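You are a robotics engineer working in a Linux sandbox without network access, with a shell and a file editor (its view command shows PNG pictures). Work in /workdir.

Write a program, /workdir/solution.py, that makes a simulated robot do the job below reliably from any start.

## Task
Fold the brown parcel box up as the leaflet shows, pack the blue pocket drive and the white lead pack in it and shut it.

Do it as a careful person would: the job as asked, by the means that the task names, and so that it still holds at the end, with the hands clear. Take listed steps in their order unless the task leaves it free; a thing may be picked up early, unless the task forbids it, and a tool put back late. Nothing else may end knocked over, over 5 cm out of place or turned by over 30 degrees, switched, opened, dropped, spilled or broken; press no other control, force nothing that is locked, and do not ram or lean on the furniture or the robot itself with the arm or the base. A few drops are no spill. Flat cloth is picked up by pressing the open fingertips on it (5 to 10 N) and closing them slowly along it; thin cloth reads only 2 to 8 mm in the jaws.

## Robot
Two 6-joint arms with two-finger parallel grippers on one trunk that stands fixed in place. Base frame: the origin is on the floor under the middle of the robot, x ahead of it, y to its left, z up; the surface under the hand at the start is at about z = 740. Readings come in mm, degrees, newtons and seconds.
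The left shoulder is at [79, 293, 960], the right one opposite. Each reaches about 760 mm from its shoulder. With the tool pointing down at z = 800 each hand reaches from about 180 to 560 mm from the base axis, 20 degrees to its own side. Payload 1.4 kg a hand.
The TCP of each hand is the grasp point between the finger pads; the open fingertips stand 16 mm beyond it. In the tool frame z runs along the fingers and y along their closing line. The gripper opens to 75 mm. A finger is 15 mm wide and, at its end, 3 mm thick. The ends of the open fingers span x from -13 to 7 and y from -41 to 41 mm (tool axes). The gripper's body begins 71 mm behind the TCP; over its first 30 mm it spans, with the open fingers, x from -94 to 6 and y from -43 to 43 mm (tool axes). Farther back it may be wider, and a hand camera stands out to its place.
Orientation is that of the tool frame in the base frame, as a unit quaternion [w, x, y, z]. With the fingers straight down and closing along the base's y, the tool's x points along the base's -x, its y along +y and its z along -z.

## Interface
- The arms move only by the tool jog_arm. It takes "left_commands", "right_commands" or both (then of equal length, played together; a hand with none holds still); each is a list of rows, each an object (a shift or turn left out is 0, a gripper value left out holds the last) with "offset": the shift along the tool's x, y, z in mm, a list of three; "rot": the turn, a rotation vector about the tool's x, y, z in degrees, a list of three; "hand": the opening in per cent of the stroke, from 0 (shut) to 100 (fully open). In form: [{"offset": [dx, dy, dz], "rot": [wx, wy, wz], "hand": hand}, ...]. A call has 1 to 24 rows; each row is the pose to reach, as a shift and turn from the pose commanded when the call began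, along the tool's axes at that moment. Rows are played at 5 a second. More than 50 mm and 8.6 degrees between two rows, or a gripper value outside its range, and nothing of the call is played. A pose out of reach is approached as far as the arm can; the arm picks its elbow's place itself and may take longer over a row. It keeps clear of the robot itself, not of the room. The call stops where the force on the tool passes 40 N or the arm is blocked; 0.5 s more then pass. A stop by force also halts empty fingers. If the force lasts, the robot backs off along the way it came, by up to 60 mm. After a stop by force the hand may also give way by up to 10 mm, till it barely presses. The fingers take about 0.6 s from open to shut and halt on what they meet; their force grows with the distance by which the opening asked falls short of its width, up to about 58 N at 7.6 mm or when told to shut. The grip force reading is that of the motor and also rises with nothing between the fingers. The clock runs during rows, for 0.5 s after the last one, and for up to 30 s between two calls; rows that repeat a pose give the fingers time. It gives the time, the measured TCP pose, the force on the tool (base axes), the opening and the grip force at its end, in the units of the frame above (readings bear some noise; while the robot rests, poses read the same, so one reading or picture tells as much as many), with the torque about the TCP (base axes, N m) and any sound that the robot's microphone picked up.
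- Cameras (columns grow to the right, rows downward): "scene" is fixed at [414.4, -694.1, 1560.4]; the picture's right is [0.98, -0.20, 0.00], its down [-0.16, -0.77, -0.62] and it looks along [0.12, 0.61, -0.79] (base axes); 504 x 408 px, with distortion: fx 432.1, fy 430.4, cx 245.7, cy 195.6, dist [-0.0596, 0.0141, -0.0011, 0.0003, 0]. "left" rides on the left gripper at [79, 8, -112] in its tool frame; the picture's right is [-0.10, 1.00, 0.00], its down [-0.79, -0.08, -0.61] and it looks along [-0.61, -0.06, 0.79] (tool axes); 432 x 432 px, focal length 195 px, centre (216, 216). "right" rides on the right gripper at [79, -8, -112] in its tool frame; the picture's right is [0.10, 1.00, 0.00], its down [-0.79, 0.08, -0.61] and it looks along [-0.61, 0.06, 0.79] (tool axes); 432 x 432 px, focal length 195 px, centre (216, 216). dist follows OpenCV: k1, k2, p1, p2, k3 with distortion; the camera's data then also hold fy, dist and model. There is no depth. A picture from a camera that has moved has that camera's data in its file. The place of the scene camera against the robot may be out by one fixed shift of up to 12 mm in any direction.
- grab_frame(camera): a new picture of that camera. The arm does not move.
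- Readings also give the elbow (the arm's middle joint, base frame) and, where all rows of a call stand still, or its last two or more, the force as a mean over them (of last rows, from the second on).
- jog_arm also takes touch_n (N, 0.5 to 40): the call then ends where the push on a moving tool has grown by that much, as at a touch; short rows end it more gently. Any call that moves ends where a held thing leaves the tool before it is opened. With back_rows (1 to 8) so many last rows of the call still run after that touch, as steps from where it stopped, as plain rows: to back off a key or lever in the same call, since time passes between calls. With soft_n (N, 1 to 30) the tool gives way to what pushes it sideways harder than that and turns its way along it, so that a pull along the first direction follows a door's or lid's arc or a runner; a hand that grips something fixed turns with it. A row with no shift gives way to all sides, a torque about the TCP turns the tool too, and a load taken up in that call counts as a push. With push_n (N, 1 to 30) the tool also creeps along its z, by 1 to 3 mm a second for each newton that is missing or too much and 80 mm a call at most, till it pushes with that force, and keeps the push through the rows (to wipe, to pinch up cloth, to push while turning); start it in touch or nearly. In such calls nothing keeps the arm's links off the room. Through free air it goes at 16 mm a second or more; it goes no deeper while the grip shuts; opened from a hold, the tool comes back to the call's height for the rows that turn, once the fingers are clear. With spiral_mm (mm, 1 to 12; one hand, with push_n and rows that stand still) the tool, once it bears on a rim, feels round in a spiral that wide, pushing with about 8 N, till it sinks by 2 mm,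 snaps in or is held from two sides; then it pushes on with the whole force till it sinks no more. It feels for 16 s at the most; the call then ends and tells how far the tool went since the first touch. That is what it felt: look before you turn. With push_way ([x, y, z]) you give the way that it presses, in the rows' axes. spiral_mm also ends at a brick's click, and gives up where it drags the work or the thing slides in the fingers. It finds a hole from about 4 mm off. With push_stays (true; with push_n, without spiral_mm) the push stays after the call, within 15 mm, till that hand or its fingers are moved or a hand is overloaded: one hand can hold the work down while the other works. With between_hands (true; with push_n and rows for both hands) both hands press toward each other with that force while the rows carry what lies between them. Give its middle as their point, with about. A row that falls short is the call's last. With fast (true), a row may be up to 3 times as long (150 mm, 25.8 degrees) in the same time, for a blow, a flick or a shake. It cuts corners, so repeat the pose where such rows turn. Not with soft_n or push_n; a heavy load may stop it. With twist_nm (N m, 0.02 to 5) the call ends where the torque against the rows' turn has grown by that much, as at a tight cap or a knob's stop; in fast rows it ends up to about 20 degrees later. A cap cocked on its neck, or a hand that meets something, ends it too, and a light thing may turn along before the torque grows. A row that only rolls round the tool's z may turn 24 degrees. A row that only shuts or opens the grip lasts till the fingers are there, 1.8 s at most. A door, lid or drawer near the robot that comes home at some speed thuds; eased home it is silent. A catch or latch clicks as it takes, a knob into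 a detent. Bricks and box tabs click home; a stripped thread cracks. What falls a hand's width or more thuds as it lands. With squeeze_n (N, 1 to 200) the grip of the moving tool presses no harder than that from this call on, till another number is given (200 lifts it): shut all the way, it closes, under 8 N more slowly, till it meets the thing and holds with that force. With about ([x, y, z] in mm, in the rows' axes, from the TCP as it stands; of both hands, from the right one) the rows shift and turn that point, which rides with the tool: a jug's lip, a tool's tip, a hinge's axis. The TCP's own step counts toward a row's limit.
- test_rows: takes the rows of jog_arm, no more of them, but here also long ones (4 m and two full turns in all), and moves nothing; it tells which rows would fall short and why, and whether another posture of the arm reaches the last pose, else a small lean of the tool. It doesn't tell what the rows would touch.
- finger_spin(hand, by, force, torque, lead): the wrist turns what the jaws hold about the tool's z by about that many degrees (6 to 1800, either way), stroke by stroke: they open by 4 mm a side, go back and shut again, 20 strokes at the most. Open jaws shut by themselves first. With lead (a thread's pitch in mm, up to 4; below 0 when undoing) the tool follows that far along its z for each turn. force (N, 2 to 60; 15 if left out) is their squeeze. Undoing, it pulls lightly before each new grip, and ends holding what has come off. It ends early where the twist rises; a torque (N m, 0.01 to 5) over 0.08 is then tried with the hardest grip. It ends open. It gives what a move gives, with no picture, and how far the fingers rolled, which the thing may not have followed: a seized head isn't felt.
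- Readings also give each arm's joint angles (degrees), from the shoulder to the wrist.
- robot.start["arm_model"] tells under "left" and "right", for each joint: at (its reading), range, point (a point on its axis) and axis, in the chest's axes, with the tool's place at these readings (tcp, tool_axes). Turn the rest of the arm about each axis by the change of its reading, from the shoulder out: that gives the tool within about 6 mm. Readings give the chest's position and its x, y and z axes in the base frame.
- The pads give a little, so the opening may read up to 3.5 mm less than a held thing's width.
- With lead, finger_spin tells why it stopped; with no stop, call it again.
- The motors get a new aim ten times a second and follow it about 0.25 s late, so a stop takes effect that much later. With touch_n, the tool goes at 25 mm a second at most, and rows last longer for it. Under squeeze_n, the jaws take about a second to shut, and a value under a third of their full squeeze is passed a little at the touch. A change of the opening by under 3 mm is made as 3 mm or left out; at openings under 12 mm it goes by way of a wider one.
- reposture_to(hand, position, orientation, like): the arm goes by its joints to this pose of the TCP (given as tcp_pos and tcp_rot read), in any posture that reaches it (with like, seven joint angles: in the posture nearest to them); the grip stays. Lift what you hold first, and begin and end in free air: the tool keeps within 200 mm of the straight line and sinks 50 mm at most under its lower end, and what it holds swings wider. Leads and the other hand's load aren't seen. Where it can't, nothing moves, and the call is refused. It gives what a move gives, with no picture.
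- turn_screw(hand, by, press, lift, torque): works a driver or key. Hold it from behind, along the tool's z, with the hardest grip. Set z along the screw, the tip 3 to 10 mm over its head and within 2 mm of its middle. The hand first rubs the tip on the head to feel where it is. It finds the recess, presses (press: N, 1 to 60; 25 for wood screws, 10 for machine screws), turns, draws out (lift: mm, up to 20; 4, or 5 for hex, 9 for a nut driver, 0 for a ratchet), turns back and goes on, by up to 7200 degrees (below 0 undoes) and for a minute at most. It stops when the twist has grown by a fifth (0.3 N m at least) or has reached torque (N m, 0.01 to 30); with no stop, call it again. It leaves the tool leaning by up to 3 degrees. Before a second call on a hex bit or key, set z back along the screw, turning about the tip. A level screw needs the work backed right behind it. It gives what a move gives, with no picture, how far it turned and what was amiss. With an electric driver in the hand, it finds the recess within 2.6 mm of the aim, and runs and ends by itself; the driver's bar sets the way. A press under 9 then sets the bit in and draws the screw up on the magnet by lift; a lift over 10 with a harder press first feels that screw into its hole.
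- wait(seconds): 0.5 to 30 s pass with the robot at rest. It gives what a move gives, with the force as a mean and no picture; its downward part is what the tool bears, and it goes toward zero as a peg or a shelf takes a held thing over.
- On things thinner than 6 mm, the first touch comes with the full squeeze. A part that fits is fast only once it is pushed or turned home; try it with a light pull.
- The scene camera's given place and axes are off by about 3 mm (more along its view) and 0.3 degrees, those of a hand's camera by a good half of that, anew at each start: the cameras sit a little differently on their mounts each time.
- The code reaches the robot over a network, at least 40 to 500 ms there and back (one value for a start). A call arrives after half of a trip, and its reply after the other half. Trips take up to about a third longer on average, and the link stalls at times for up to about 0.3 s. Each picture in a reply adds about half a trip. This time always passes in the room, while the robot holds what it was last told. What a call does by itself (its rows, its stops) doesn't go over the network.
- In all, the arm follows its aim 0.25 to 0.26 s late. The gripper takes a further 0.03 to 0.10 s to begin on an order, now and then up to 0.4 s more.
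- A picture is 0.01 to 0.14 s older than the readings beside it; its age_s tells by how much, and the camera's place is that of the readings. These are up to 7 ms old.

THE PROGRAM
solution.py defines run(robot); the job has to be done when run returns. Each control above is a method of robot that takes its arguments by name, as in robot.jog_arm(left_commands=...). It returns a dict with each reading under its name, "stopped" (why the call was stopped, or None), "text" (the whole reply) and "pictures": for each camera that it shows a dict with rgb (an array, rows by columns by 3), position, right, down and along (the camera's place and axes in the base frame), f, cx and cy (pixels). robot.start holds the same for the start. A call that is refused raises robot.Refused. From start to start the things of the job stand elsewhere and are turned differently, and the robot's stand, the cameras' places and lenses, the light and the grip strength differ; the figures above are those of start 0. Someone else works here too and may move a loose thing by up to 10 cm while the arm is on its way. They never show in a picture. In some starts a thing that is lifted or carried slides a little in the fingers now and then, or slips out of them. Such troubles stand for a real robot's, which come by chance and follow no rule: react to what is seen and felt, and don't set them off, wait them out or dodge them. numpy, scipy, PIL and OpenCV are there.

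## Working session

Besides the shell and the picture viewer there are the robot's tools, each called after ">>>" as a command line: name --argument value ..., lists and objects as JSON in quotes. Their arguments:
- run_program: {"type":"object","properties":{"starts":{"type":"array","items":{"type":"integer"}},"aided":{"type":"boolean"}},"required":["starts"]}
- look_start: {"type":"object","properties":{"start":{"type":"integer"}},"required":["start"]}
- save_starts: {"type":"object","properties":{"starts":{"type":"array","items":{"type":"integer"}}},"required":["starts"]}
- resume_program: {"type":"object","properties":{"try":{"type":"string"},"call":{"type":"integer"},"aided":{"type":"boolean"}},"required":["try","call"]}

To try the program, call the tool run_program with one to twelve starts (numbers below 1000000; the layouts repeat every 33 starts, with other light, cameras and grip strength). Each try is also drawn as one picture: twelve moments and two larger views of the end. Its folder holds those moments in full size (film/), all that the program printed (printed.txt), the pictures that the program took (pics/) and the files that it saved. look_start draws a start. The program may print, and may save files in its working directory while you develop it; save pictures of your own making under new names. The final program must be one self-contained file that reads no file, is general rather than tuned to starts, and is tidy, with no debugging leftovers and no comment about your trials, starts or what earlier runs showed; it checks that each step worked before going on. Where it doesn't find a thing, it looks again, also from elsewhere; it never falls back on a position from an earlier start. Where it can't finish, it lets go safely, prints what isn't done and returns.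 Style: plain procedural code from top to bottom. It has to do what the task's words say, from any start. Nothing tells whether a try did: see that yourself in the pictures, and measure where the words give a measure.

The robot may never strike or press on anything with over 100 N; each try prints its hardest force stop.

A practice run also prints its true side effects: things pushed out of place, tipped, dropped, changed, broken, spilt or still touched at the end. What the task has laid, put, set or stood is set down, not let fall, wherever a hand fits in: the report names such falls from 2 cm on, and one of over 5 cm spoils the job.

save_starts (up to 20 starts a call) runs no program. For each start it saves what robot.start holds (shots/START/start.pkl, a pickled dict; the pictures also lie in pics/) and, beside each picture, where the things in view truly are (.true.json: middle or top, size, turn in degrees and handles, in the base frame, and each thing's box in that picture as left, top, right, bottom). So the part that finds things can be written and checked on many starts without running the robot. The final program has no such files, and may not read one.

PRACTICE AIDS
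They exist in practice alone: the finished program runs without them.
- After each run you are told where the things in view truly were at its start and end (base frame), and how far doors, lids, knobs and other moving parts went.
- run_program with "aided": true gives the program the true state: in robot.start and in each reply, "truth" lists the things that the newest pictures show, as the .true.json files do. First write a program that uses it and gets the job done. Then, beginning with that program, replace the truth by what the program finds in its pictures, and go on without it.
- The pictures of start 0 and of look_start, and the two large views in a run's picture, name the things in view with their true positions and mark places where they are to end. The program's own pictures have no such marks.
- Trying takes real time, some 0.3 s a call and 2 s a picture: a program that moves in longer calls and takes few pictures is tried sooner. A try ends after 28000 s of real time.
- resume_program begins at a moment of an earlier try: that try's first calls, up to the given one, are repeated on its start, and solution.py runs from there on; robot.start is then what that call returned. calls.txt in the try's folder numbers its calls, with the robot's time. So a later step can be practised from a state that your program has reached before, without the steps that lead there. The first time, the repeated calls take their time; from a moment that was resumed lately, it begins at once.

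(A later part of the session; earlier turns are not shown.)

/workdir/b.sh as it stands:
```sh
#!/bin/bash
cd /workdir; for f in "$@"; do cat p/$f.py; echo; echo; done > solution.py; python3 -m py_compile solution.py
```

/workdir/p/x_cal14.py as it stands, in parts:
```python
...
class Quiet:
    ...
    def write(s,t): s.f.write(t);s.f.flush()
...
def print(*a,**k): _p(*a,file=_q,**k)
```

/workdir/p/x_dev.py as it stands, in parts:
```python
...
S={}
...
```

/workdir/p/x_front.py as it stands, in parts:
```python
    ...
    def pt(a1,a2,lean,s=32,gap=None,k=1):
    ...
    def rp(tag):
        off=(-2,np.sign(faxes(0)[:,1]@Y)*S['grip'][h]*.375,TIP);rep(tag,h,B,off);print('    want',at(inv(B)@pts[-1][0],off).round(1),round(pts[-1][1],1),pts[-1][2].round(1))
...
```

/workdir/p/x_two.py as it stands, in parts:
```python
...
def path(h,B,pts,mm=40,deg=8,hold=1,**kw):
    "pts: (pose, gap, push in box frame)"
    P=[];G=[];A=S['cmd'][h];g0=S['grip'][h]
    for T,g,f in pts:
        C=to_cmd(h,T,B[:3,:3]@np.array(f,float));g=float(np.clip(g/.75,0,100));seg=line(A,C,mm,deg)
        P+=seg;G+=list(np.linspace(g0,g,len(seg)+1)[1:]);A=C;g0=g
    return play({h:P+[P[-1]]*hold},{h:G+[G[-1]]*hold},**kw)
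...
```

```bash
cd /workdir; cat p/x_dev.py p/x_cal14.py p/x_prim.py p/x_two.py p/x_front.py p/x_end.py; cat bd.sh rs.sh o.sh
```

```text
import pickle
S={}
RESUME=None
def begin(robot):
    S.update(robot=robot,last=robot.start,cmd={h:read_pose(robot.start,h) for h in HANDS},grip={h:100. for h in HANDS},log=[],calls=[],n=0)
    if RESUME: S.update(RESUME)
def rows(h,poses,grips):
    C=inv(S['cmd'][h]);out=[]
    for T,g in zip(poses,grips):
        D=C@T
        out.append({'offset':D[:3,3].tolist(),'rot':turn_vector(D[:3,:3]).tolist(),'hand':float(g)})
    return out
def play(paths,grips={},**kw):
    n=max(len(p) for p in paths.values())
    for k in range(0,n,24):
        args={};ends={}
        for h,p in paths.items():
            p=list(p)+[p[-1]]*(n-len(p));g=grips.get(h,S['grip'][h])
            g=list(g)+[g[-1]]*(n-len(g)) if np.ndim(g) else [g]*n
            args[h+'_commands']=rows(h,p[k:k+24],g[k:k+24]);ends[h]=(p[k:k+24][-1],g[k:k+24][-1])
        r=S['robot'].jog_arm(**args,**kw);S['last']=r
        odd=[l for l in r['text'].split('\n') if 'reach' in l or 'stopped' in l or 'sound' in l or 'heard' in l]
        if odd: print('  !!',r['time_s'],str(odd)[-150:])
        for h in paths:
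            S['cmd'][h],S['grip'][h]=ends[h]
            if r['stopped'] or 'out of reach' in r['text'] or 'push_n' in kw: S['cmd'][h]=read_pose(r,h)
        note(r)
        if (r['stopped'] or 'out of reach' in r['text']) and not S.get('lenient'): raise Failed('short')
        if r['stopped']: break
    return r
def note(r):
    S['n']+=1;S['calls'].append(dict(n=S['n'],cmd=dict(S['cmd']),grip=dict(S['grip']),r={k:v for k,v in r.items() if k!='pictures'}))
def sync(h):
    x,y,z,w=Rotation.from_matrix(S['cmd'][h][:3,:3]).as_quat()
    S['last']=S['robot'].reposture_to(hand=h,position=S['cmd'][h][:3,3].tolist(),orientation=[w,x,y,z],like=list(S['last'][h+'_joint angles']));note(S['last'])
def wait(t): S['last']=S['robot'].wait(seconds=t);note(S['last'])
def line(A,B,mm=40,deg=8):
    d,a=apart(A,B);n=int(max(1,np.ceil(d/mm),np.ceil(a/deg)))
    return [blend(A,B,(i+1)/n) for i in range(n)]
def jline(h,A,B,mm=45,deg=8):
    qa,_=joints_for(h,A);qb,m=joints_for(h,B)
    if m<0: print('  unreachable',h,qb.round(),m)
    n=1
    while True:
        P=[A]+[chain(h,qa+(qb-qa)*(i+1)/n)[2] for i in range(n)]
        if all(d<=mm and a<=deg for d,a in (apart(u,v) for u,v in zip(P,P[1:]))): return P[1:]
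        n+=1
def go(h,T,grip=None,**kw):
    p=jline(h,S['cmd'][h],T)
    return play({h:p+[p[-1]]},{h:grip} if grip is not None else {},**kw)
def slide(h,T,mm=10,deg=4,grip=None,**kw):
    p=line(S['cmd'][h],T,mm,deg)
    return play({h:p+[p[-1]]},{h:grip} if grip is not None else {},**kw)
def snap(cam,tag=''):
    r=S['robot'].grab_frame(camera=cam);note(r)
    S['log'].append(dict(cam=cam,tag=tag,pic=r['pictures'][cam],last={k:v for k,v in S['last'].items() if k not in('pictures',)},cmd=dict(S['cmd']),truth=r.get('truth')))
    return r['pictures'][cam]
def dump():
    pickle.dump(S['log'],open('log.pkl','wb'));pickle.dump(S['calls'],open('calls.pkl','wb'))
def thing(n,r=None):
    for t in (r or S['last'])['truth']:
        if t['name']==n: return t
def box_true(r=None):
    t=thing('brown parcel box',r)
    return frame([t['centre'][0],t['centre'][1],740],turn(Z,t['yaw']))
FIT={'left':np.array([1.84, 0.5, -0.23, -1.1, 5.52, 2.01, -7.23, 3.35, -1.92, 0.23, -1.23, -0.16, 0.08, 0.11, -0.8, 0.99, -1.77]),
'right':np.array([0.38, 0.75, 0.05, 2.88, 1.69, 4.57, 13.4, -1.03, -1.8, 0.07, -1.14, -0.15, -0.15, -0.07, -0.31, -1.05, -2.59])}
def to_true(h,T): return true_pose(h,T,FIT[h])
def to_cmd(h,T,push=(0,0,0)):
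    C,m=command_for(h,T,FIT[h],push)
    if m<0: print('  UNREACH',h,joints_for(h,T)[0].round(),m)
    return C
def tipT(p,R,off=(0,0,TIP)): return frame(np.asarray(p,float)-R@np.array(off,float),R)
def tgo(h,T,grip=None): return go(h,to_cmd(h,T),grip)
def tpath(h,Ts,mm=10,deg=4):
    out=[];A=S['cmd'][h]
    for T in Ts:
        C=to_cmd(h,T);out+=line(A,C,mm,deg);A=C
    return out+[out[-1]]
def trun(h,Ts,mm=10,deg=4,grip=None,**kw): return play({h:tpath(h,Ts,mm,deg)},{h:grip} if grip is not None else {},**kw)
SHORT={'right side':'side+','left side':'side-','right front ear':'fear+','left front ear':'fear-','right back ear':'bear+','left back ear':'bear-','front wall':'front','wall top':'top','inner wall':'inner','back wall':'back','lid':'lid','lid flap':'flap','right lid wing':'wing+','left lid wing':'wing-'}
def angles_true(r=None):
    return {SHORT[t['name'][17:]]:t['now'] for t in (r or S['last'])['truth'] if 'now' in t}
def rep(tag,h,B,off=(0,0,TIP)):
    r=S['last'];T=to_true(h,read_pose(r,h));C=to_true(h,S['cmd'][h]);b=thing('brown parcel box')
    print(S['n'],tag,h[0],'tip',at(inv(B)@T,off).round(1),'cmd',at(inv(B)@C,off).round(1),'F',(B[:3,:3].T@r[h+'_contact_force']).round(1),'gap',r[h+'_finger_gap'],b and (*b['centre'],b['yaw'],b['tilt']),{k:v for k,v in angles_true().items() if abs(v)>1})
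np.set_printoptions(suppress=True,linewidth=200)
import sys
class Quiet:
    def __init__(s): s.f=open('out.txt','w')
    def write(s,t): s.f.write(t);s.f.flush()
    def flush(s): pass
_q=Quiet();_p=print
def print(*a,**k): _p(*a,file=_q,**k)
def cs(a): return np.array([np.cos(np.radians(a)),0,np.sin(np.radians(a))])
CREASE={'side+':((84,0),0,49),'side-':((-84,0),180,49),'wing+':((79.4,220),0,40.6),'wing-':((-79.4,220),180,40.6),'flap':((0,283.5),90,40),
 'inner':((0,-137.3),-90,46.7),'front':((0,-81.6),-90,49),'back':((0,81.6),90,49)}
DRY=lambda:'dry_box' in type(S['robot']).__dict__
class K:
    def __init__(k,h,name,cam):
        k.h,k.name=h,name;p,yaw,k.L=CREASE[name];k.B=box_true()@frame((*p,0),turn(Z,yaw))
        k.c=np.sign(k.B[:3,1]@np.array(cam,float));k.s=np.sign(tool_axes(-Z,k.c*Y)[0,1]);k.th=angles_true().get(name,0)
    def T(k,p,a,y):
        "tip point p (crease frame), roll a, y: offset of that point from the middle towards outside"
        R=turn(Y,-a)@tool_axes(-Z,k.c*Y);k.off=(-3,k.s*y,TIP)
        return k.B@tipT(p,R,k.off)
    def rep(k,tag): rep(tag,k.h,k.B,k.off)
def steps(h,Ts,gaps,press=0,**kw):
    press=np.broadcast_to(press,len(Ts))
    return play({h:[to_cmd(h,T,-Z*f) for T,f in zip(Ts,press)]},{h:[float(np.clip(g/.75,0,100)) for g in gaps]},**kw)
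def drag(h,x,y,yaw,cam):
    B=box_true();R=B[:3,:3]@tool_axes(-Z,np.sign(B[:3,1]@np.array(cam,float))*Y)
    D=inv(B)@tipT(at(B,(0,40,0)),R);G=frame((x,y,740),turn(Z,yaw));up=lambda z:frame((0,0,z))
    tgo(h,up(60)@B@D,100);trun(h,[up(10)@B@D,up(2)@B@D],mm=20);rep('press',h,B)
    G1=frame(G[:3,3],B[:3,:3]);G1[:3,3]+=at(G,D[:3,3])-at(G1,D[:3,3])
    trun(h,[up(2)@B@D]*2+[up(2)@G1@D],mm=12,push_n=5);rep('dragged',h,G);trun(h,[up(30)@G1@D],mm=30);sync(h);rep('sync',h,G)
    if DRY(): S['robot'].dry_box(*G1[:2,3],np.degrees(np.arctan2(B[1,0],B[0,0])))
    B=box_true();G=frame(B[:3,3],G[:3,:3]);G[:3,3]+=at(B,D[:3,3])-at(G,D[:3,3]);trun(h,[up(10)@B@D,up(2)@B@D],mm=20)
    Ts=[up(3)@B@D]*2+line(up(3)@B@D,up(3)@G@D,deg=4)+[up(3)@G@D]*3
    steps(h,Ts,[75],[5]+[10]*(len(Ts)-3)+[5,0]);rep('turned',h,G);trun(h,[up(60)@G@D],mm=30)
    if DRY(): S['robot'].dry_box(x,y,yaw)
def pinned(k,top=38,sq=14,N=20,final=None):
    h=k.h;th=k.th;b=float(np.clip(67-k.L*np.cos(np.radians(th)),8,k.L+7))
    if th<4: b=10
    g0=b+k.L*np.cos(np.radians(th));g=min(g0+7,75);p=np.array([-b,0,3.]);a0=-3
    trun(h,[k.T(p+Z*(15+k.L*np.sin(np.radians(th))),a0,-g/2)],grip=g/.75,mm=40,deg=8)
    path=tpath(h,[k.T(p+Z*4,a0,-g/2),k.T(p-Z,a0,-g/2)],mm=15)
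    play({h:path+[to_cmd(h,k.T(p,a0,-g/2),-Z*f) for f in (N/2,N,N)]});k.rep('down b=%d'%b)
    hh=k.L*np.sin(np.radians(th))-g0*np.sin(np.radians(a0))-1.5
    def gap(a):
        t=np.arange(th,180.);e=np.stack([b+k.L*np.cos(np.radians(t)),k.L*np.sin(np.radians(t))-1.5],1)
        i=np.argmin(np.abs(e@[-np.sin(np.radians(a)),np.cos(np.radians(a))]-hh)+(t>100+a)*99)
        return e[i]@[np.cos(np.radians(a)),np.sin(np.radians(a))]
    steps(h,[k.T(p,a0,-gap(a0)/2)]*4,[gap(a0)-12],N,squeeze_n=sq);k.rep('squeezed')
    A=list(np.linspace(a0,top,int((top-a0)/5.5)+2)[1:])
    G=[gap(a) for a in A]
    gend=max(b*.55,G[-1]-25) if not final else b*.8
    if th>35: A+=[top]*3;G+=list(np.linspace(G[-1],gend,4)[1:])
    A+=[top];G+=[G[-1]]
    steps(h,[k.T(p,a,-g/2) for a,g in zip(A,G)],[max(g-12,gend) for g in G],N,squeeze_n=sq);k.rep('rolled')
    if final:
        A=[];G=[]
        for t in np.linspace(130,final,8):
            e=32*cs(t)+1.5*cs(t-90)+(b,0,-1.5);A.append(min(top,np.degrees(np.arctan2(e[2],e[0]))));G.append(np.linalg.norm(e))
        A+=A[-1:];G+=G[-1:]
        steps(h,[k.T(p,a,-g/2) for a,g in zip(A,G)],G,N);k.rep('flat')
        A=A[::-1];G=G[::-1]
        steps(h,[k.T(p,a,-g/2) for a,g in zip(A,G)],G,N)
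    G=list(np.linspace(G[-1],75,7)[1:]);A=list(np.linspace(top,top-20,7)[1:])
    Ts=[k.T(p,a,-g/2) for a,g in zip(A,G)];G+=[75]*3
    Ts+=[k.T(p+Z*z,a,-37.5) for z,a in ((4,top-20),(25,top-26),(55,top-32))]
    steps(h,Ts,G,[N,N*.85,N*.7,N*.55,N*.4,N*.2,0,0,0]);k.rep('up')
def carry(h,name,cam,x,y,yaw,along=0):
    k=K(h,name,cam);B=box_true();G=frame((x,y,740),turn(Z,yaw))@inv(B);c=np.array([30*np.cos(np.radians(k.th)),along,0])
    trun(h,[k.T(c+Z*90,0,0)],grip=50,mm=40,deg=8);trun(h,[k.T(c+Z*28,0,0)],mm=25)
    A=k.T((0,along,28),0,0);steps(h,[A]*4,[0],squeeze_n=200);k.rep('pinch')
    trun(h,[frame(Z*2)@A,frame(Z*2)@G@A,G@A],mm=20,deg=4);steps(h,[G@A]*3,[35]);trun(h,[frame(Z*60)@G@A],mm=30);k.rep('carried')
    if DRY(): S['robot'].dry_box(x,y,yaw)
def axes(h,B,lean,roll=0,yaw=0):
    "box-frame tool axes: closing along x, camera to the hand's own side, leaning that way; roll: top towards +x"
    out=Y*np.sign(B[1,1])*SIDE[h]
    return turn(Y,roll)@turn(Z,yaw)@turn(cross(Z,out),lean)@tool_axes(-Z,out)
def fpose(B,p,R,gap=0,way=X,cx=4):
    return B@tipT(p,R,(cx,np.sign(R[:,1]@way)*gap/2,TIP))
def path(h,B,pts,mm=40,deg=8,hold=1,**kw):
    "pts: (pose, gap, push in box frame)"
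    P=[];G=[];A=S['cmd'][h];g0=S['grip'][h]
    for T,g,f in pts:
        C=to_cmd(h,T,B[:3,:3]@np.array(f,float));g=float(np.clip(g/.75,0,100));seg=line(A,C,mm,deg)
        P+=seg;G+=list(np.linspace(g0,g,len(seg)+1)[1:]);A=C;g0=g
    return play({h:P+[P[-1]]*hold},{h:G+[G[-1]]*hold},**kw)
O=np.zeros(3)
def hold(h,p,lean=33,N=20,R=None):
    B=box_true();R=axes(h,B,lean) if R is None else R;p=np.array([*p,3.])
    tgo(h,fpose(B,p+Z*90,R),0)
    path(h,B,[(fpose(B,p+Z*z,R),0,-Z*f) for z,f in ((50,0),(15,0),(4,0),(0,0),(0,N/2),(0,N))]);rep('hold',h,B,(4,0,TIP))
    S['held',h]=(B,p,R)
def unhold(h,up=90):
    B,p,R=S['held',h];path(h,B,[(fpose(B,p+Z*z,R),0,O) for z in (0,5,up)])
def park(h,B=None):
    tgo(h,tipT((330,300*SIDE[h]-50,930),tool_axes(-Z,-X)))
def push_side(h,sx,y,th0,th1,r=38,lean=25):
    B=box_true();R=axes(h,B,lean);c=np.array([84*sx,y,1.5]);way=-X*sx
    def pt(t,k=1):
        d=np.array([sx*np.cos(np.radians(t)),0,np.sin(np.radians(t))]);n=np.array([sx*np.sin(np.radians(t)),0,-np.cos(np.radians(t))])
        p=c+r*d+1.5*n
        if t<117: p=c+49*d+1.5*n+11*(way*-.45-Z*.89)
        f=min(t-th0+8,60)*.0066/(np.interp(t,[110,125],[49,r])/1000)*k
        return fpose(B,p,R,6,way),0,-n*max(f,0)+way*np.interp(t,[90,115,135],[1,2,0])*k
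    T0=pt(th0)[0];sh=lambda v:frame(B[:3,:3]@v)
    tgo(h,sh(-way*12+Z*50)@T0,0)
    path(h,B,[(sh(-way*10)@T0,0,O)],mm=20);off=(4,np.sign(R[:,1]@way)*3,TIP)
    path(h,B,[pt(t) for t in np.linspace(th0,122,7)],hold=2);rep('122',h,B,off);print('   want',at(inv(B)@pt(122)[0],off).round(1))
    path(h,B,[pt(t) for t in np.linspace(128,th1,7)],hold=3);rep('pushed',h,B,off);print('   want',at(inv(B)@pt(th1)[0],off).round(1))
    back=[pt(t,k) for t,k in zip(np.linspace(th1,85,8)[1:],np.linspace(.8,0,7))]
    path(h,B,back+[(sh(-way*8)@back[-1][0],0,O),(sh(-way*8+Z*50)@back[-1][0],0,O)]);rep('back',h,B,off)
def clamp(h,sx,y,th=85,lean=30,N=12,r=24):
    B=box_true();R=axes(h,B,lean,sx*(90-th));d=np.array([sx*np.cos(np.radians(th)),0,np.sin(np.radians(th))]);p=np.array([84*sx,y,1.5])+r*d
    tgo(h,fpose(B,p+d*70,R,cx=-3),50)
    path(h,B,[(fpose(B,p+d*z,R,cx=-3),37,O) for z in (30,0)],mm=30)
    path(h,B,[(fpose(B,p,R,cx=-3),0,O)],hold=3,squeeze_n=200)
    path(h,B,[(fpose(B,p,R,cx=-3),0,-Z*f) for f in (N/2,N)]);rep('clamp',h,B,(-3,0,TIP))
    S['held',h]=(B,p,R,d)
def unclamp(h):
    B,p,R,d=S['held',h];path(h,B,[(fpose(B,p+d*z,R,cx=-3),g,O) for z,g in ((0,0),(0,20),(0,37),(0,37),(70,37))])
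def ear(h,sx,sy,top=174,r=35,z=28,lean=25,roll=0,th=85):
    ph0=angles_true().get(('f' if sy<0 else 'b')+'ear'+'-+'[sx>0],-30);B=box_true();R=axes(h,B,lean,roll);c=np.array([(84+45*np.cos(np.radians(th)))*sx,78.3*sy,z]);sh=lambda v:frame(B[:3,:3]@v)
    def pt(t,k=1):
        s,co=np.sin(np.radians(t)),np.cos(np.radians(t));d=np.array([-sx*s,sy*co,0]);n=np.array([sx*co,sy*s,0])
        p=c+r*d+n*(1.5+max(co,0)*13+abs(s)*12)
        gap=min(75,max(20,abs(c[0])+1.5-p[0]*sx+np.interp(t,[110,140],[20,0]))) if t<140 else abs(c[0])+1.5-p[0]*sx
        f=np.interp(t,[0,90,130,145],[0,2,2.4,0])*k
        return fpose(B,p,R,gap,-X*sx,-3),gap,-n*f
    T0=pt(ph0-18)[0]
    tgo(h,sh(Z*50)@T0,20/.75);path(h,B,[(T0,20,O)],mm=30)
    off=lambda w:(-3,np.sign(R[:,1]@X*sx*w)*S['grip'][h]*.375,TIP)
    path(h,B,[pt(t) for t in np.linspace(ph0,50,6)]);rep('ear50',h,B,off(-1))
    path(h,B,[pt(t) for t in np.linspace(60,95,4)]);rep('ear95',h,B,off(-1))
    path(h,B,[pt(t) for t in np.linspace(105,top,8)],hold=3,squeeze_n=20);rep('ear',h,B,off(-1));print('   want',at(inv(B)@pt(top)[0],off(-1)).round(1),pt(top)[1])
    back=[pt(t,0) for t in np.linspace(top,70,7)[1:]]
    path(h,B,back+[(sh(Z*50)@back[-1][0],back[-1][1],O)]);rep('back',h,B,off(-1))
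def away(h):
    B=box_true();tgo(h,fpose(B,(0,-130*SIDE[h],110),axes(h,B,22)))
def ydir(t): return np.array([0,-np.cos(np.radians(t)),np.sin(np.radians(t))])
def chainpt(a1,a2,s):
    t=a1+2*a2;h1=np.array([0,-81.6,1.5]);h2=h1+49*ydir(a1);h3=h2+6.7*ydir(a1+a2)
    return h1,(h2+h3)/2,h3+s*ydir(t)+1.5*ydir(t-90),t
def moment(a): return .0068*min(a,9+.44*(a-9))
def statics(p,h1,h2,m1,m2):
    A=np.array([[(p-h)[2],-(p-h)[1]] for h in (h1,h2)])/1000
    w=.004;f=np.linalg.solve(A.T@A+w*w*np.eye(2),A.T@[m1,m2]);return np.array([0,*f])
def faxes(lean): return turn(X,lean)@tool_axes(-Z,X)
def front_lift(h,x=8):
    B=box_true();R=faxes(12);e=np.array([x,-184,0.]);P=lambda p:fpose(B,p,R,75,-Y,-2);off=(-2,np.sign(R[:,1]@-Y)*37.5,TIP)
    tgo(h,P(e-Y*9+Z*60),100)
    path(h,B,[(P(e-Y*9+Z*z),75,-Z*f) for z,f in ((20,0),(5,0),(0,3))]);rep('down',h,B,off)
    path(h,B,[(P(e),75,-Z*3+Y*f) for f in (0,3,6)],hold=2);rep('edge',h,B,off)
    pts=[]
    for a in (0,1,2,4,7,10,14,18,22,26,30):
        p=chainpt(a,a/3,46.7)[2];pts.append((P(p+X*x),75,Y*(5 if a<12 else 4)+Z*min(a/4,1.5)))
    path(h,B,pts);rep('lifted',h,B,off)
    path(h,B,[(P(p+X*x-Y*d+Z*z),75,O) for d,z in ((5,-5),(25,-12),(45,-12))]);rep('free',h,B,off)
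def front_roll(h,x=8):
    B=box_true();a0=angles_true()['front'];pts=[]
    def pt(a1,a2,lean,s=32,gap=None,k=1):
        h1,h2,p,t=chainpt(a1,a2,s);c=p
        if t<90: c=chainpt(a1,a2,46.7)[2];p=c-Z*14
        f=statics(c,h1,h2,moment(a1)*min(1,(a1-a0)/20),moment(a2))*k
        f=f+unit(h1-c)*np.interp(t,[60,110],[4,0])*k
        p=p+X*x-Y*(np.interp(t,[90,120],[2,0]));p[2]=max(p[2],7)
        if gap is None: gap=0
        elif gap=='wall':
            gap=(p[1]+83.1)/np.cos(np.radians(lean));f=Z*moment(a2)/s*1000*np.cos(np.radians(t))
        return fpose(B,p,faxes(lean),gap,Y,-2),gap,f
    def rp(tag):
        off=(-2,np.sign(faxes(0)[:,1]@Y)*S['grip'][h]*.375,TIP);rep(tag,h,B,off);print('    want',at(inv(B)@pts[-1][0],off).round(1),round(pts[-1][1],1),pts[-1][2].round(1))
    T=pt(a0,1,25)[0];sh=lambda v:frame(B[:3,:3]@v)
    tgo(h,sh(-Y*15+Z*30)@T,0);path(h,B,[(sh(-Y*12)@T,0,O)],mm=8)
    pts=[pt(a0,0,25)]*2+[pt(a,max(0,a-a0)/2.4,25) for a in np.linspace(a0,54,11)];path(h,B,pts);rp('t90')
    pts=[pt(a,b,25) for a,b in zip(np.linspace(60,88,7),np.linspace(20,32,7))];path(h,B,pts);rp('t150')
    pts=[pt(90,b,25,gap=g) for b,g in ((35,15),(38,30),(41,45),(44,55),(47,55),(50,55))];path(h,B,pts);rp('t190')
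    pts=[pt(90,b,l,gap='wall') for b,l in zip(np.linspace(52,68,6),np.linspace(25,15,6))];path(h,B,pts,squeeze_n=30);rp('t226')
    pts=[pt(90,b,l,s,gap='wall') for b,l,s in zip(np.linspace(71,90,8),np.linspace(13,0,8),np.linspace(33,38,8))];path(h,B,pts,hold=3);rp('t270')
    path(h,B,[(pts[-1][0],0,O)],hold=4,squeeze_n=50);rp('squeeze');print(S['last']['text'][-400:])
    path(h,B,[(pts[-1][0],30,O)],hold=2);rp('open')
    path(h,B,[(sh(Z*70)@pts[-1][0],30,O)]);rp('up')
_run=run
def run(robot):
    try: _run(robot)
    except Exception:
        import traceback;print(traceback.format_exc())
    dump()
#!/bin/bash
# bd.sh parts : dev build + dry run
cd /workdir; ./b.sh a_motion b_model x_dev x_res x_cal14 x_prim x_two x_front "$@" x_end; python3 dry.py 14 | tail -8; grep -n "UNREACH\|unreach\|Trace\|Error" /tmp/dry/out.txt | head
#!/bin/bash
# rs.sh RUN n : write x_res for my call number n, print the try's call number to resume at
cd /workdir; t=$(python3 res.py $1 $2); grep " $t s" runs/$1*/calls.txt
#!/bin/bash
cd /workdir; ./last.sh "$@" | cut -c1-300 | grep -v "^right_\|^chest\|^left joints\|ear50\|ear95\|clamp" | sed "s/'//g; s/\.0, /,/g; s/: /:/g; s/  */ /g" | head -${N:-70}
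```

```bash
cd /workdir
cat p/e8.py p/e9.py p/e10.py; cat dry.py; cat last.sh; cat res.py; ls runs; cat runs/027*/out.txt | cut -c1-260 | tail -30
```

```text
def run(robot):
    begin(robot);L,R='left','right'
    S['held',L]=(box_true(),np.array([0,-70,3.]),axes(L,box_true(),33))
    push_side(R,1,55,82,166);push_side(R,-1,55,88,160);snap('scene')
    unhold(L);away(R);away(L)
    clamp(R,1,63);ear(L,1,-1);unclamp(R);away(R);away(L)
    clamp(R,-1,63);ear(L,-1,-1,lean=27,roll=12);unclamp(R);away(R);away(L)
    clamp(L,1,-46);ear(R,1,1);unclamp(L);away(L);away(R)
    clamp(L,-1,-46,th=86,lean=38);ear(R,-1,1,th=86);unclamp(L);away(L);away(R)
    snap('scene');snap('left');snap('right')
    hold(R,(0,45))
    front_lift(L);front_roll(L);snap('scene');snap('left');snap('right')
def run(robot):
    begin(robot);L,R='left','right'
    trun(L,[frame(Z*20)@to_true(L,S['cmd'][L])])
    front_roll(L);snap('scene');snap('left');snap('right')
import re
def run(robot):
    begin(robot);S['lenient']=1;B=frame((400,-60,820),turn(Z,180));L,R='left','right'
    def test(A,RB,xb,zb,tag,gl=0):
        far=fpose(B,(xb,200,zb),RB,cx=-2);near=fpose(B,(xb,0,zb),RB,cx=-2)
        go(R,far,100);go(L,A,gl)
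        for both in (0,1):
            kw=dict(left_commands=rows(L,[A],[gl])) if both else {}
            r=robot.test_rows(right_commands=rows(R,[near],[100]),**kw);m=re.findall(r'row 1: ([^;]*); short by ([\d.]+)',r['text']);print(tag,'test',both,m)
        for both,g in ((0,100),(1,100),(0,0)):
            P=line(far,near,10);r=play({R:P,**({L:[A]*len(P)} if both else {})},{R:g})
            print(tag,'real',both,g,at(inv(B)@read_pose(r,R),(-2,0,16)).round());S['cmd'][R]=far;sync(R);S['cmd'][L]=A;sync(L)
    test(fpose(B,(0,0,0),axes(L,B,30),cx=-2),axes(R,B,15),0,0,'out')
    test(fpose(B,(0,0,0),axes(L,B,25),cx=-2),axes(R,B,23),33,35,'out2')
    test(fpose(B,(0,0,0),faxes(0),cx=-2),axes(R,B,30),0,0,'front',40)
import sys,os,pickle,copy,importlib.util,numpy as np
from tr import start,truth
from scipy.spatial.transform import Rotation
os.makedirs('/tmp/dry',exist_ok=True)
i=int(sys.argv[1]);st=start(i);st['truth']=list(truth(i).values())
spec=importlib.util.spec_from_file_location('sol','/workdir/solution.py');os.chdir('/tmp/dry')
M=importlib.util.module_from_spec(spec);spec.loader.exec_module(M)
class Robot:
    class Refused(Exception): pass
    def __init__(s):
        s.start=st;s.r=dict(st);s.T={h:M.read_pose(st,h) for h in M.HANDS};s.t=0;s.n=0
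    def reply(s):
        for h,T in s.T.items():
            x,y,z,w=Rotation.from_matrix(T[:3,:3]).as_quat();s.r[h+'_tcp_pos']=T[:3,3].tolist();s.r[h+'_tcp_rot']=[w,x,y,z]
        s.r['text']='';s.r['time_s']=s.t;s.n+=1;return dict(s.r)
    def jog_arm(s,**k):
        for h in M.HANDS:
            rows=k.get(h+'_commands')
            if not rows: continue
            assert len(rows)<=24;A=s.T[h];prev=A
            for r in rows:
                T=A@M.frame(r['offset'],M.turn(r['rot'],1));d,a=M.apart(prev,T);assert d<=50 and a<=8.6,(d,a);prev=T
                q,m=M.joints_for(h,T)
                if m<0: print('DRY reach',s.n,h,q.round(),round(m))
                if T[0,3]>600: print('DRY far',s.n,h,T[:3,3].round())
            s.T[h]=prev;s.r[h+'_finger_gap']=rows[-1]['hand']*.75;n=len(rows)
        s.t+=n*.2+.7;return s.reply()
    def dry_box(s,x,y,yaw):
        for t in s.r['truth']:
            if t['name']=='brown parcel box': t['centre']=[x,y,741];t['yaw']=yaw
    def reposture_to(s,**k): return s.reply()
    def test_rows(s,**k): return s.reply()
    def grab_frame(s,camera): return s.reply()
    def wait(s,seconds): s.t+=seconds;return s.reply()
R=Robot()
if hasattr(M,'RESUME') and M.RESUME: R.T=dict(M.RESUME['cmd']);R.r.update(pickle.load(open('/tmp/res_reply.pkl','rb')));R.start=R.reply()
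import io,contextlib
b=io.StringIO()
with contextlib.redirect_stdout(b): M.run(R)
L=b.getvalue().splitlines();print('\n'.join(L[:14]),len(L))
print('dry: calls',R.n,'time',round(R.t))
#!/bin/bash
# last.sh cols scale glob : print out.txt of the last run and montage
cd /workdir; R=$(ls -dt runs/* | head -1); echo $R; cat $R/out.txt 2>/dev/null; tail -8 $R/printed.txt | cut -c1-300
if [ -n "$1" ]; then python3 mont.py v/a.png $1 $2 $(ls $R/pics/*.png | grep -v /000_ | tail -${3:-12}); fi
# res.py RUN CALL : write p/x_res.py holding the commanded state after that call
import sys,pickle,glob,numpy as np
C=pickle.load(open(glob.glob(f'runs/{sys.argv[1]}*/calls.pkl')[0],'rb'))
c=[c for c in C if c['n']==int(sys.argv[2])][0]
open('p/x_res.py','w').write("RESUME=dict(n=%d,grip=%r,cmd={%s})\n"%(c['n'],{h:float(g) for h,g in c['grip'].items()},','.join("%r:np.array(%r)"%(h,T.tolist()) for h,T in c['cmd'].items())))
pickle.dump(c['r'],open('/tmp/res_reply.pkl','wb'));print(c['r']['time_s'])
003_start0
004_start14
004_start7
005_start14
006_start14
007_start14
008_start14
009_start14
010_start14
011_start14
012_start14
013_start14
014_start14
015_start14
016_start14
017_start14
018_start14
019_start14
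020_start14
021_start14
022_start14
023_start14
024_start14
025_start14
026_start14
027_start14
153 lifted l tip [   6.5 -157.5   65.1] cmd [   5.7 -143.8   68. ] F [-0.8 -3.5 -0.7] gap 75.1 (409.0, -83.0, 741.0, 176.0, 0) {'inner': 9.2, 'top': 10.4, 'bear+': 84.3, 'bear-': 83.8, 'front': 30.6, 'fear+': 83.3, 'fear-': 85.5, 'side+': 82.4, 'side-': 85.8}
154 free l tip [   7.6 -205.2   50.2] cmd [   8.  -205.2   53.1] F [-1.6  1.5  0. ] gap 75.1 (409.0, -83.0, 741.0, 176.0, 0) {'bear+': 84.3, 'bear-': 83.8, 'front': 8.7, 'side+': 82.4, 'side-': 85.8, 'fear+': 83.3, 'fear-': 85.5}
157 t90 l tip [   6.9 -115.2   78.5] cmd [   6.7 -107.3   81.6] F [-3.  -1.8  1.8] gap 0.0 (409.0, -83.0, 741.0, 176.0, 0) {'inner': 7.1, 'top': 13.2, 'bear+': 84.3, 'bear-': 83.8, 'front': 59.4, 'fear+': 83.4, 'side+': 82.3, 'fear-': 85.5, 'side-': 85.8}
    want [   8.  -114.8   79.6] 0 [ 0.   3.1 -1.4]
158 t150 l tip [  7.1 -52.9  70.1] cmd [  6.4 -45.3  73.5] F [ 3.7 -6.5  2.5] gap 0.0 (409.0, -83.0, 741.0, 176.0, 0) {'inner': 12.5, 'top': 42.8, 'front': 91.6, 'bear+': 84.3, 'bear-': 83.8, 'fear+': 98.5, 'fear-': 110.1, 'side+': 81.1, 'side-': 85.3}
    want [  8.  -52.4  72.6] 0 [ 0.   3.2 -2.3]
159 t190 l tip [  8.8 -29.5  75.5] cmd [  7.4 -45.6  44.8] F [ 1.1 -3.7 27. ] gap 53.8 (409.0, -83.0, 741.0, 176.0, 0) {'inner': 1.3, 'top': 54.4, 'front': 91.7, 'bear+': 84.3, 'bear-': 83.8, 'fear+': 99.9, 'fear-': 111.7, 'side+': 81.6, 'side-': 85.2}
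    want [  8.  -44.7  50.7] 55 [ 0.   2.1 -5.4]
160 t226 l tip [ 10.4 -39.4  55. ] cmd [  7.9 -57.6  24.2] F [ 0.8 -6.  33.2] gap 44.5 (409.0, -83.0, 741.0, 176.0, 0) {'inner': -6.9, 'top': 72.1, 'front': 91.8, 'bear+': 84.3, 'bear-': 83.8, 'fear+': 105.2, 'fear-': 113.9, 'side+': 83.5, 'side-': 85.2}
    want [  8.  -52.1  31. ] 32.1 [-0.  -0.  -5.2]
161 t270 l tip [  9.5 -49.7  42.6] cmd [  8.2 -73.   12.6] F [ 0.4 -0.2 38.3] gap 44.5 (409.0, -83.0, 741.0, 176.0, 0) {'inner': -6.3, 'top': 85.6, 'front': 91.1, 'bear+': 84.3, 'bear-': 83.8, 'fear+': 108.3, 'fear-': 108.7, 'side+': 86.9, 'side-': 86.8}
    want [  8.  -73.4  12.5] 9.7 [-0. -0. -0.]
  !! 646.7 row 1 (left hand): the force on the tool passed its limit at 43 N (the readings are from after the stop); the commanded pose is now the measured one']
Traceback (most recent call last):
  File "solution.py", line 569, in run
    try: _run(robot)
         ~~~~^^^^^^^
  File "solution.py", line 564, in run
    front_lift(L);front_roll(L);snap('scene');snap('left');snap('right')
                  ~~~~~~~~~~^^^
  File "solution.py", line 548, in front_roll
    path(h,B,[(pts[-1][0],0,O)],hold=4,squeeze_n=50);rp('squeeze');print(S['last']['text'][-400:])
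    ~~~~^^^^^^^^^^^^^^^^^^^^^^^^^^^^^^^^^^^^^^^^^^^^
  File "solution.py", line 453, in path
    return play({h:P+[P[-1]]*hold},{h:G+[G[-1]]*hold},**kw)
  File "solution.py", line 301, in play
    if (r['stopped'] or 'out of reach' in r['text']) and not S.get('lenient'): raise Failed('short')
                                                                               ^^^^^^^^^^^^^^^^^^^^^
<run_path>.Failed: short
```

View /workdir/start0/pics/000_scene.png

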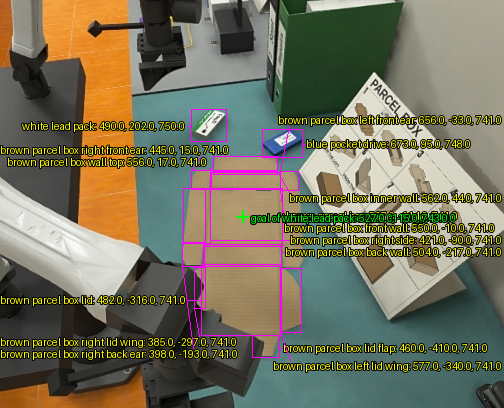

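```bash
cd /workdir; ls -l --time-style=full-iso runs/004_start14 runs/004_start7 runs/026_start14 runs/027_start14 | cut -c1-120; ls -l --time-style=full-iso runs/004_start14/pics runs/004_start7/pics | awk '{print $7,$9}' | sed -n '1,4p;60,66p'; cat runs/024*/out.txt | head -30; head -20 runs/027*/calls.txt; tail -3 runs/027*/calls.txt; ls -l --time-style=full-iso solution.py
```

```text
runs/004_start14:
total 25712
-rw-r--r-- 1 agent agent     1836 1970-01-01 00:00:00.000000000 +0000 calls.txt
drwxr-xr-x 2 agent agent     4096 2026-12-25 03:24:57.844162744 +0000 film
-rw-r--r-- 1 agent agent  1274558 1970-01-01 00:00:00.000000000 +0000 film.png
-rw-r--r-- 1 agent agent 25026683 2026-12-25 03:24:47.980162328 +0000 log.pkl
drwxr-xr-x 2 agent agent     4096 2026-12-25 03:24:47.950893805 +0000 pics
-rw-r--r-- 1 agent agent        0 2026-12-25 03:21:42.591468755 +0000 printed.txt
-rw-r--r-- 1 agent agent     7403 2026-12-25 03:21:42.101122755 +0000 solution.py

runs/004_start7:
total 25708
-rw-r--r-- 1 agent agent     1877 1970-01-01 00:00:00.000000000 +0000 calls.txt
drwxr-xr-x 2 agent agent     4096 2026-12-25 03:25:10.784163290 +0000 film
-rw-r--r-- 1 agent agent  1277604 1970-01-01 00:00:00.000000000 +0000 film.png
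-rw-r--r-- 1 agent agent 25025827 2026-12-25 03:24:59.704162822 +0000 log.pkl
drwxr-xr-x 2 agent agent     4096 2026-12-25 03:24:59.680706984 +0000 pics
-rw-r--r-- 1 agent agent        0 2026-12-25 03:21:43.382939021 +0000 printed.txt
-rw-r--r-- 1 agent agent     7403 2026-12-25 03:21:42.872240096 +0000 solution.py

runs/026_start14:
total 3808
-rw-r--r-- 1 agent agent  408186 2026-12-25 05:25:17.068467239 +0000 calls.pkl
-rw-r--r-- 1 agent agent    4985 1970-01-01 00:00:00.000000000 +0000 calls.txt
drwxr-xr-x 2 agent agent    4096 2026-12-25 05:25:52.412468730 +0000 film
-rw-r--r-- 1 agent agent 1046909 1970-01-01 00:00:00.000000000 +0000 film.png
-rw-r--r-- 1 agent agent 2380179 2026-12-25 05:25:17.064467239 +0000 log.pkl
-rw-r--r-- 1 agent agent    7881 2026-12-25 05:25:17.060467238 +0000 out.txt
drwxr-xr-x 2 agent agent    4096 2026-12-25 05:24:54.608703904 +0000 pics
-rw-r--r-- 1 agent agent       0 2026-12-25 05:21:32.020457747 +0000 printed.txt
-rw-r--r-- 1 agent agent   29015 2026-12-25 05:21:31.474241281 +0000 solution.py

runs/027_start14:
total 3900
-rw-r--r-- 1 agent agent  451822 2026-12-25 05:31:46.492483664 +0000 calls.pkl
-rw-r--r-- 1 agent agent    5225 1970-01-01 00:00:00.000000000 +0000 calls.txt
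drwxr-xr-x 2 agent agent    4096 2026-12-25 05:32:18.396485010 +0000 film
-rw-r--r-- 1 agent agent 1090289 1970-01-01 00:00:00.000000000 +0000 film.png
-rw-r--r-- 1 agent agent 2380179 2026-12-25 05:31:46.488483664 +0000 log.pkl
-rw-r--r-- 1 agent agent    9615 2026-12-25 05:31:46.484483664 +0000 out.txt
drwxr-xr-x 2 agent agent    4096 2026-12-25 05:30:56.425501666 +0000 pics
-rw-r--r-- 1 agent agent       0 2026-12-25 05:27:18.667293153 +0000 printed.txt
-rw-r--r-- 1 agent agent   29176 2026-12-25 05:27:18.182521236 +0000 solution.py
 
 
00:00:00.000000000 000_left.json
00:00:00.000000000 000_left.png
00:00:00.000000000 071_right.png
00:00:00.000000000 073_right.json
00:00:00.000000000 073_right.png
00:00:00.000000000 076_right.json
00:00:00.000000000 076_right.png
00:00:00.000000000 078_right.json
00:00:00.000000000 078_right.png
left hand would fall short: row 2, 3 (row 2: joint 4 at its end (1 is at the shoulder); short by 34.0 mm and 5.0 degrees; no clear posture reaches the last pose from here)
right hand would fall short: row 3 (row 3: the arm would meet the other arm; short by 200.0 mm and 0.0 degrees; another posture of the arm reaches the last pose)
out 0 0 -40 0 180.0 he other arm
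out 0 0 10 0 187.0 he other arm
out 0 0 60 0 140.0 he other arm
out 0 0 110 0 16.0 he other arm
out 15 15 -40 0 116.0 he other arm
out 15 15 10 0 109.0 he other arm
out 15 15 60 0 77.0 he other arm
out 15 15 110 0 None every row is in reach
out 30 15 -40 0 74.0 he other arm
out 30 15 10 0 60.0 he other arm
out 30 15 60 0 34.0 he other arm
out 30 15 110 0 None every row is in reach
out 30 30 -40 0 25.0 he other arm
out 30 30 10 0 11.0 he other arm
out 30 30 60 0 None every row is in reach
out 30 30 110 0 None every row is in reach
out 40 25 -40 0 12.0 he other arm
out 40 25 10 0 -4.0 he other arm
out 40 25 60 0 None every row is in reach
out 40 25 110 0 None every row is in reach
front 0 0 0 0 174.0 he other arm
front 0 0 0 -40 165.0 he other arm
front 0 0 60 0 129.0 he other arm
front 0 0 -60 0 165.0 he other arm
front 0 30 0 0 78.0 he other arm
front 0 30 0 -40 68.0 he other arm
front 0 30 60 0 29.0 he other arm
front 0 30 -60 0 71.0 he other arm
1 3.7 s jog_arm
2 5.5 s jog_arm
3 9.3 s jog_arm
4 10.7 s jog_arm
5 11.7 s reposture_to
6 13.6 s jog_arm
7 16.1 s jog_arm
8 17.6 s jog_arm
9 19.4 s jog_arm
10 21.4 s jog_arm
11 23.0 s jog_arm
12 25.2 s jog_arm
13 27.9 s jog_arm
14 29.1 s jog_arm
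15 31.3 s jog_arm
16 32.9 s jog_arm
17 35.6 s jog_arm
18 38.2 s jog_arm
19 39.6 s jog_arm
20 42.0 s jog_arm
266 642.7 s jog_arm
267 645.7 s jog_arm
268 646.7 s jog_arm
-rw-r--r-- 1 agent agent 29176 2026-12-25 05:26:56.680471440 +0000 solution.py
```

```bash
cd /workdir; cat runs/027*/printed.txt | tail -20 | cut -c1-400; cat runs/022*/out.txt | cut -c1-260 | tail -22
```

```text
138 t190 l tip [  7.6 -35.4  58.8] cmd [  7.4 -45.7  44.8] F [-1.2  0.6  8. ] gap 55.6 (405.0, -85.0, 741.0, 176.0, 0) {'top': 54.3, 'inner': 22.0, 'front': 94.0, 'fear+': 116.0, 'bear+': 74.4, 'bear-': 74.7, 'fear-': 115.6, 'side+': 79.6, 'side-': 79.8}
    want [  8.  -44.7  50.7] 55 [ 0.   2.1 -5.4]
139 t226 l tip [  9.6 -45.5  46.5] cmd [  7.9 -57.7  24.2] F [ 0.2 -7.3 25.2] gap 42.1 (405.0, -85.0, 741.0, 176.0, 0) {'top': 28.1, 'inner': 65.5, 'front': 92.9, 'fear+': 112.0, 'bear+': 74.4, 'bear-': 74.7, 'fear-': 111.6, 'side+': 81.6, 'side-': 81.5}
    want [  8.  -52.1  31. ] 32.1 [-0.  -0.  -5.2]
140 t270 l tip [ 11.6 -60.1  36.8] cmd [  8.2 -73.   12.6] F [-1.  -2.7 31.6] gap 37.3 (405.0, -85.0, 741.0, 176.0, 0) {'inner': 84.1, 'top': 17.5, 'front': 91.9, 'fear+': 108.8, 'bear+': 74.4, 'bear-': 74.7, 'fear-': 108.5, 'side+': 83.9, 'side-': 83.9}
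    want [  8.  -73.4  12.5] 9.7 [-0. -0. -0.]
141 squeeze l tip [ 10.9 -77.7  32.3] cmd [  8.2 -77.9  12.6] F [-2.  -3.4 28.1] gap 9.5 (405.0, -85.0, 741.0, 176.0, 0) {'top': 39.5, 'inner': 128.0, 'front': 90.6, 'fear+': 89.9, 'bear-': 74.7, 'bear+': 74.3, 'fear-': 90.0, 'side-': 89.3, 'side+': 87.9}
    want [  8.  -78.2  12.5] 9.7 [-0. -0. -0.]
.9]
right_mean force: [-0.71, -0.39, 22.92]
right_moment: [-0.12, 0.13, -0.01]
right_finger_gap: 0.0
right_grasp_force: 39.3
right_joint angles: [18.5, 31.8, 0.0, 120.0, 13.1, 60.8, -68.4]
right_elbow: [211.0, -248.9, 1183.9]
left joints allow a turn about the tool's z of: [40.0, -80.0]
chest position: [-0.6, 0.1, 960.2]
chest axes: [[1.0, 0.0, 0.0006], [0.0, 1.0, -0.0001], [-0.0006, 0.0001, 1.0]]
142 open l tip [  8.2 -59.1  16.7] cmd [  8.2 -62.9  12.6] F [ 0.5 -0.6  3.3] gap 30.4 (405.0, -85.0, 741.0, 176.0, 0) {'inner': 121.6, 'front': 89.4, 'top': 33.0, 'fear+': 89.5, 'bear-': 74.7, 'bear+': 74.3, 'fear-': 89.6, 'side-': 89.3, 'side+': 87.9}
    want [  8.  -63.2  12.5] 9.7 [-0. -0. -0.]
143 up l tip [  7.2 -62.8  82.3] cmd [  8.2 -62.9  82.6] F [ 3.2 -3.  -0.1] gap 30.4 (405.0, -86.0, 741.0, 176.0, 0) {'inner': 69.7, 'bear-': 74.7, 'top': 14.2, 'bear+': 74.3, 'front': 51.4, 'fear+': 81.1, 'fear-': 85.6, 'side-': 87.9, 'side+': 82.1}
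    want [  8.  -63.2  12.5] 9.7 [-0. -0. -0.]
```

```bash
cd /workdir; python3 - <<'EOF'
s=open('p/x_front.py').read()
a=s.index("    pts=[pt(a0,0,25)]*2")
s=s[:a]+'''    pts=[pt(a0,0,25)]*2+[pt(a,max(0,a-a0)/2.4,25,gap=np.interp(a,[30,54],[0,60])) for a in np.linspace(a0,54,11)];path(h,B,pts);rp('t90')
    pts=[pt(a,b,25,gap=60) for a,b in zip(np.linspace(60,82,7),np.linspace(20,32,7))];path(h,B,pts);rp('t150')
    pts=[pt(83,b,25,gap=60) for b in np.linspace(35,50,6)];path(h,B,pts);rp('t183')
    pts=[pt(85,b,l,gap=55) for b,l in zip(np.linspace(52,60,4),np.linspace(24,20,4))];path(h,B,pts);rp('t205')
    pts=[pt(88,b,l,gap='wall') for b,l in zip(np.linspace(62,70,4),np.linspace(19,15,4))];path(h,B,pts,squeeze_n=30);rp('t228')
    pts=[pt(90,b,l,s,gap='wall') for b,l,s in zip(np.linspace(72,90,8),np.linspace(13,0,8),np.linspace(33,38,8))];path(h,B,pts,hold=3);rp('t270')
    path(h,B,[(pts[-1][0],0,O)],hold=4,squeeze_n=50);rp('squeeze');print(S['last']['text'][-400:])
    path(h,B,[(pts[-1][0],30,O)],hold=2);rp('open')
    path(h,B,[(sh(Z*70)@pts[-1][0],30,O)]);rp('up')
'''
open('p/x_front.py','w').write(s)
EOF
./rs.sh 027 154; ./bd.sh e9
```

```text
260 628.9 s jog_arm
 0
dry: calls 16 time 23
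```

>>> resume_program --try "027_start14" --call 260 --aided true

```text
start 14: the program ran to its end; ended at 647 s after 8 calls; force stops 0; side effects: carton is still touched; carton front is still touched; carton inner is still touched; picture: runs/028_start14/film.png
truly, at the start (base frame, mm): brown parcel box middle [457.0, -95.0, 741.0], turned -170.0 degrees; blue pocket drive middle [451.0, 251.0, 748.0], turned 68.0 degrees; brown parcel box inside top [458.0, -97.0, 743.0], turned -170.0 degrees; white lead pack middle [299.0, 215.0, 750.0], turned -19.0 degrees; brown parcel box right side middle [350.0, -114.0, 741.0], turned to 0.0 degrees (shut 90.0, open 0.0); brown parcel box right front ear middle [332.0, -8.0, 741.0], turned to -0.0 degrees (shut 90.0, open 0.0); brown parcel box front wall middle [439.0, 9.0, 741.0], turned to -0.0 degrees (shut 90.0, open 0.0); brown parcel box right back ear middle [368.0, -218.0, 741.0], turned to 0.0 degrees (shut 90.0, open 0.0); brown parcel box wall top middle [435.0, 37.0, 741.0], turned to -0.0 degrees (shut 90.0, open 0.0); brown parcel box inner wall middle [430.0, 64.0, 741.0], turned to 0.0 degrees (shut 90.0, open 0.0); brown parcel box back wall middle [475.0, -200.0, 741.0], turned to -0.0 degrees (shut 90.0, open 0.0); brown parcel box left side middle [565.0, -77.0, 741.0], turned to 0.0 degrees (shut 90.0, open 0.0); brown parcel box left front ear middle [546.0, 29.0, 741.0], turned to -0.0 degrees (shut 90.0, open 0.0); brown parcel box right lid wing middle [396.0, -320.0, 741.0], turned to 0.0 degrees (shut 90.0, open 0.0); brown parcel box left back ear middle [582.0, -181.0, 741.0], turned to 0.0 degrees (shut 90.0, open 0.0); brown parcel box lid middle [493.0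, -300.0, 741.0], turned to 0.0 degrees (shut 90.0, open 0.0)
truly, at the end (base frame, mm): brown parcel box middle [409.0, -83.0, 741.0], turned 176.0 degrees; blue pocket drive middle [451.0, 251.0, 748.0], turned 68.0 degrees; brown parcel box wall top middle [415.0, -3.0, 791.0], turned to 75.7 degrees (shut 90.0, open 0.0); brown parcel box inner wall middle [413.0, -22.0, 774.0], turned to 65.2 degrees (shut 90.0, open 0.0); brown parcel box front wall middle [415.0, -1.0, 766.0], turned to 87.5 degrees (shut 90.0, open 0.0); brown parcel box right front ear middle [359.0, -1.0, 767.0], turned to 89.5 degrees (shut 90.0, open 0.0); brown parcel box back wall middle [402.0, -189.0, 742.0], turned to 0.2 degrees (shut 90.0, open 0.0); brown parcel box right back ear middle [346.0, -160.0, 767.0], turned to 84.3 degrees (shut 90.0, open 0.0); brown parcel box left front ear middle [470.0, -9.0, 767.0], turned to 89.5 degrees (shut 90.0, open 0.0); brown parcel box left back ear middle [461.0, -168.0, 767.0], turned to 83.8 degrees (shut 90.0, open 0.0); brown parcel box right side middle [325.0, -77.0, 766.0], turned to 87.7 degrees (shut 90.0, open 0.0); brown parcel box left side middle [494.0, -89.0, 766.0], turned to 87.8 degrees (shut 90.0, open 0.0); brown parcel box lid middle [395.0, -290.0, 742.0], turned to -0.2 degrees (shut 90.0, open 0.0); brown parcel box right lid wing middle [297.0, -287.0, 742.0], turned to 0.3 degrees (shut 90.0, open 0.0); brown parcel box left lid wing middle [493.0, -300.0, 742.0], turned to 0.2 degrees (shut 90.0, open 0.0); brown parcel box lid flap middle [389.0, -386.0, 742.0], turned to 0.1 degrees (shut 90.0, open 0.0)
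truly, parts that move: brown parcel box right side turns from 90 (shut) to 0 (open) degrees: 0 at the start, 0 to 87.7 on the way, 87.7 at the end; brown parcel box right front ear turns from 90 (shut) to 0 (open) degrees: -0 at the start, -0 to 160.8 on the way, 89.5 at the end; brown parcel box front wall turns from 90 (shut) to 0 (open) degrees: -0 at the start, -0 to 91.3 on the way, 87.5 at the end; brown parcel box right back ear turns from 90 (shut) to 0 (open) degrees: 0 at the start, 0 to 163.1 on the way, 84.3 at the end; brown parcel box wall top turns from 90 (shut) to 0 (open) degrees: -0 at the start, -0.7 to 75.7 on the way, 75.7 at the end; brown parcel box inner wall turns from 90 (shut) to 0 (open) degrees: 0 at the start, 0 to 65.2 on the way, 65.2 at the end; brown parcel box back wall turns from 90 (shut) to 0 (open) degrees: -0 at the start, -0.6 to 0.4 on the way, 0.2 at the end; brown parcel box left side turns from 90 (shut) to 0 (open) degrees: 0 at the start, 0 to 158.8 on the way, 87.8 at the end
```

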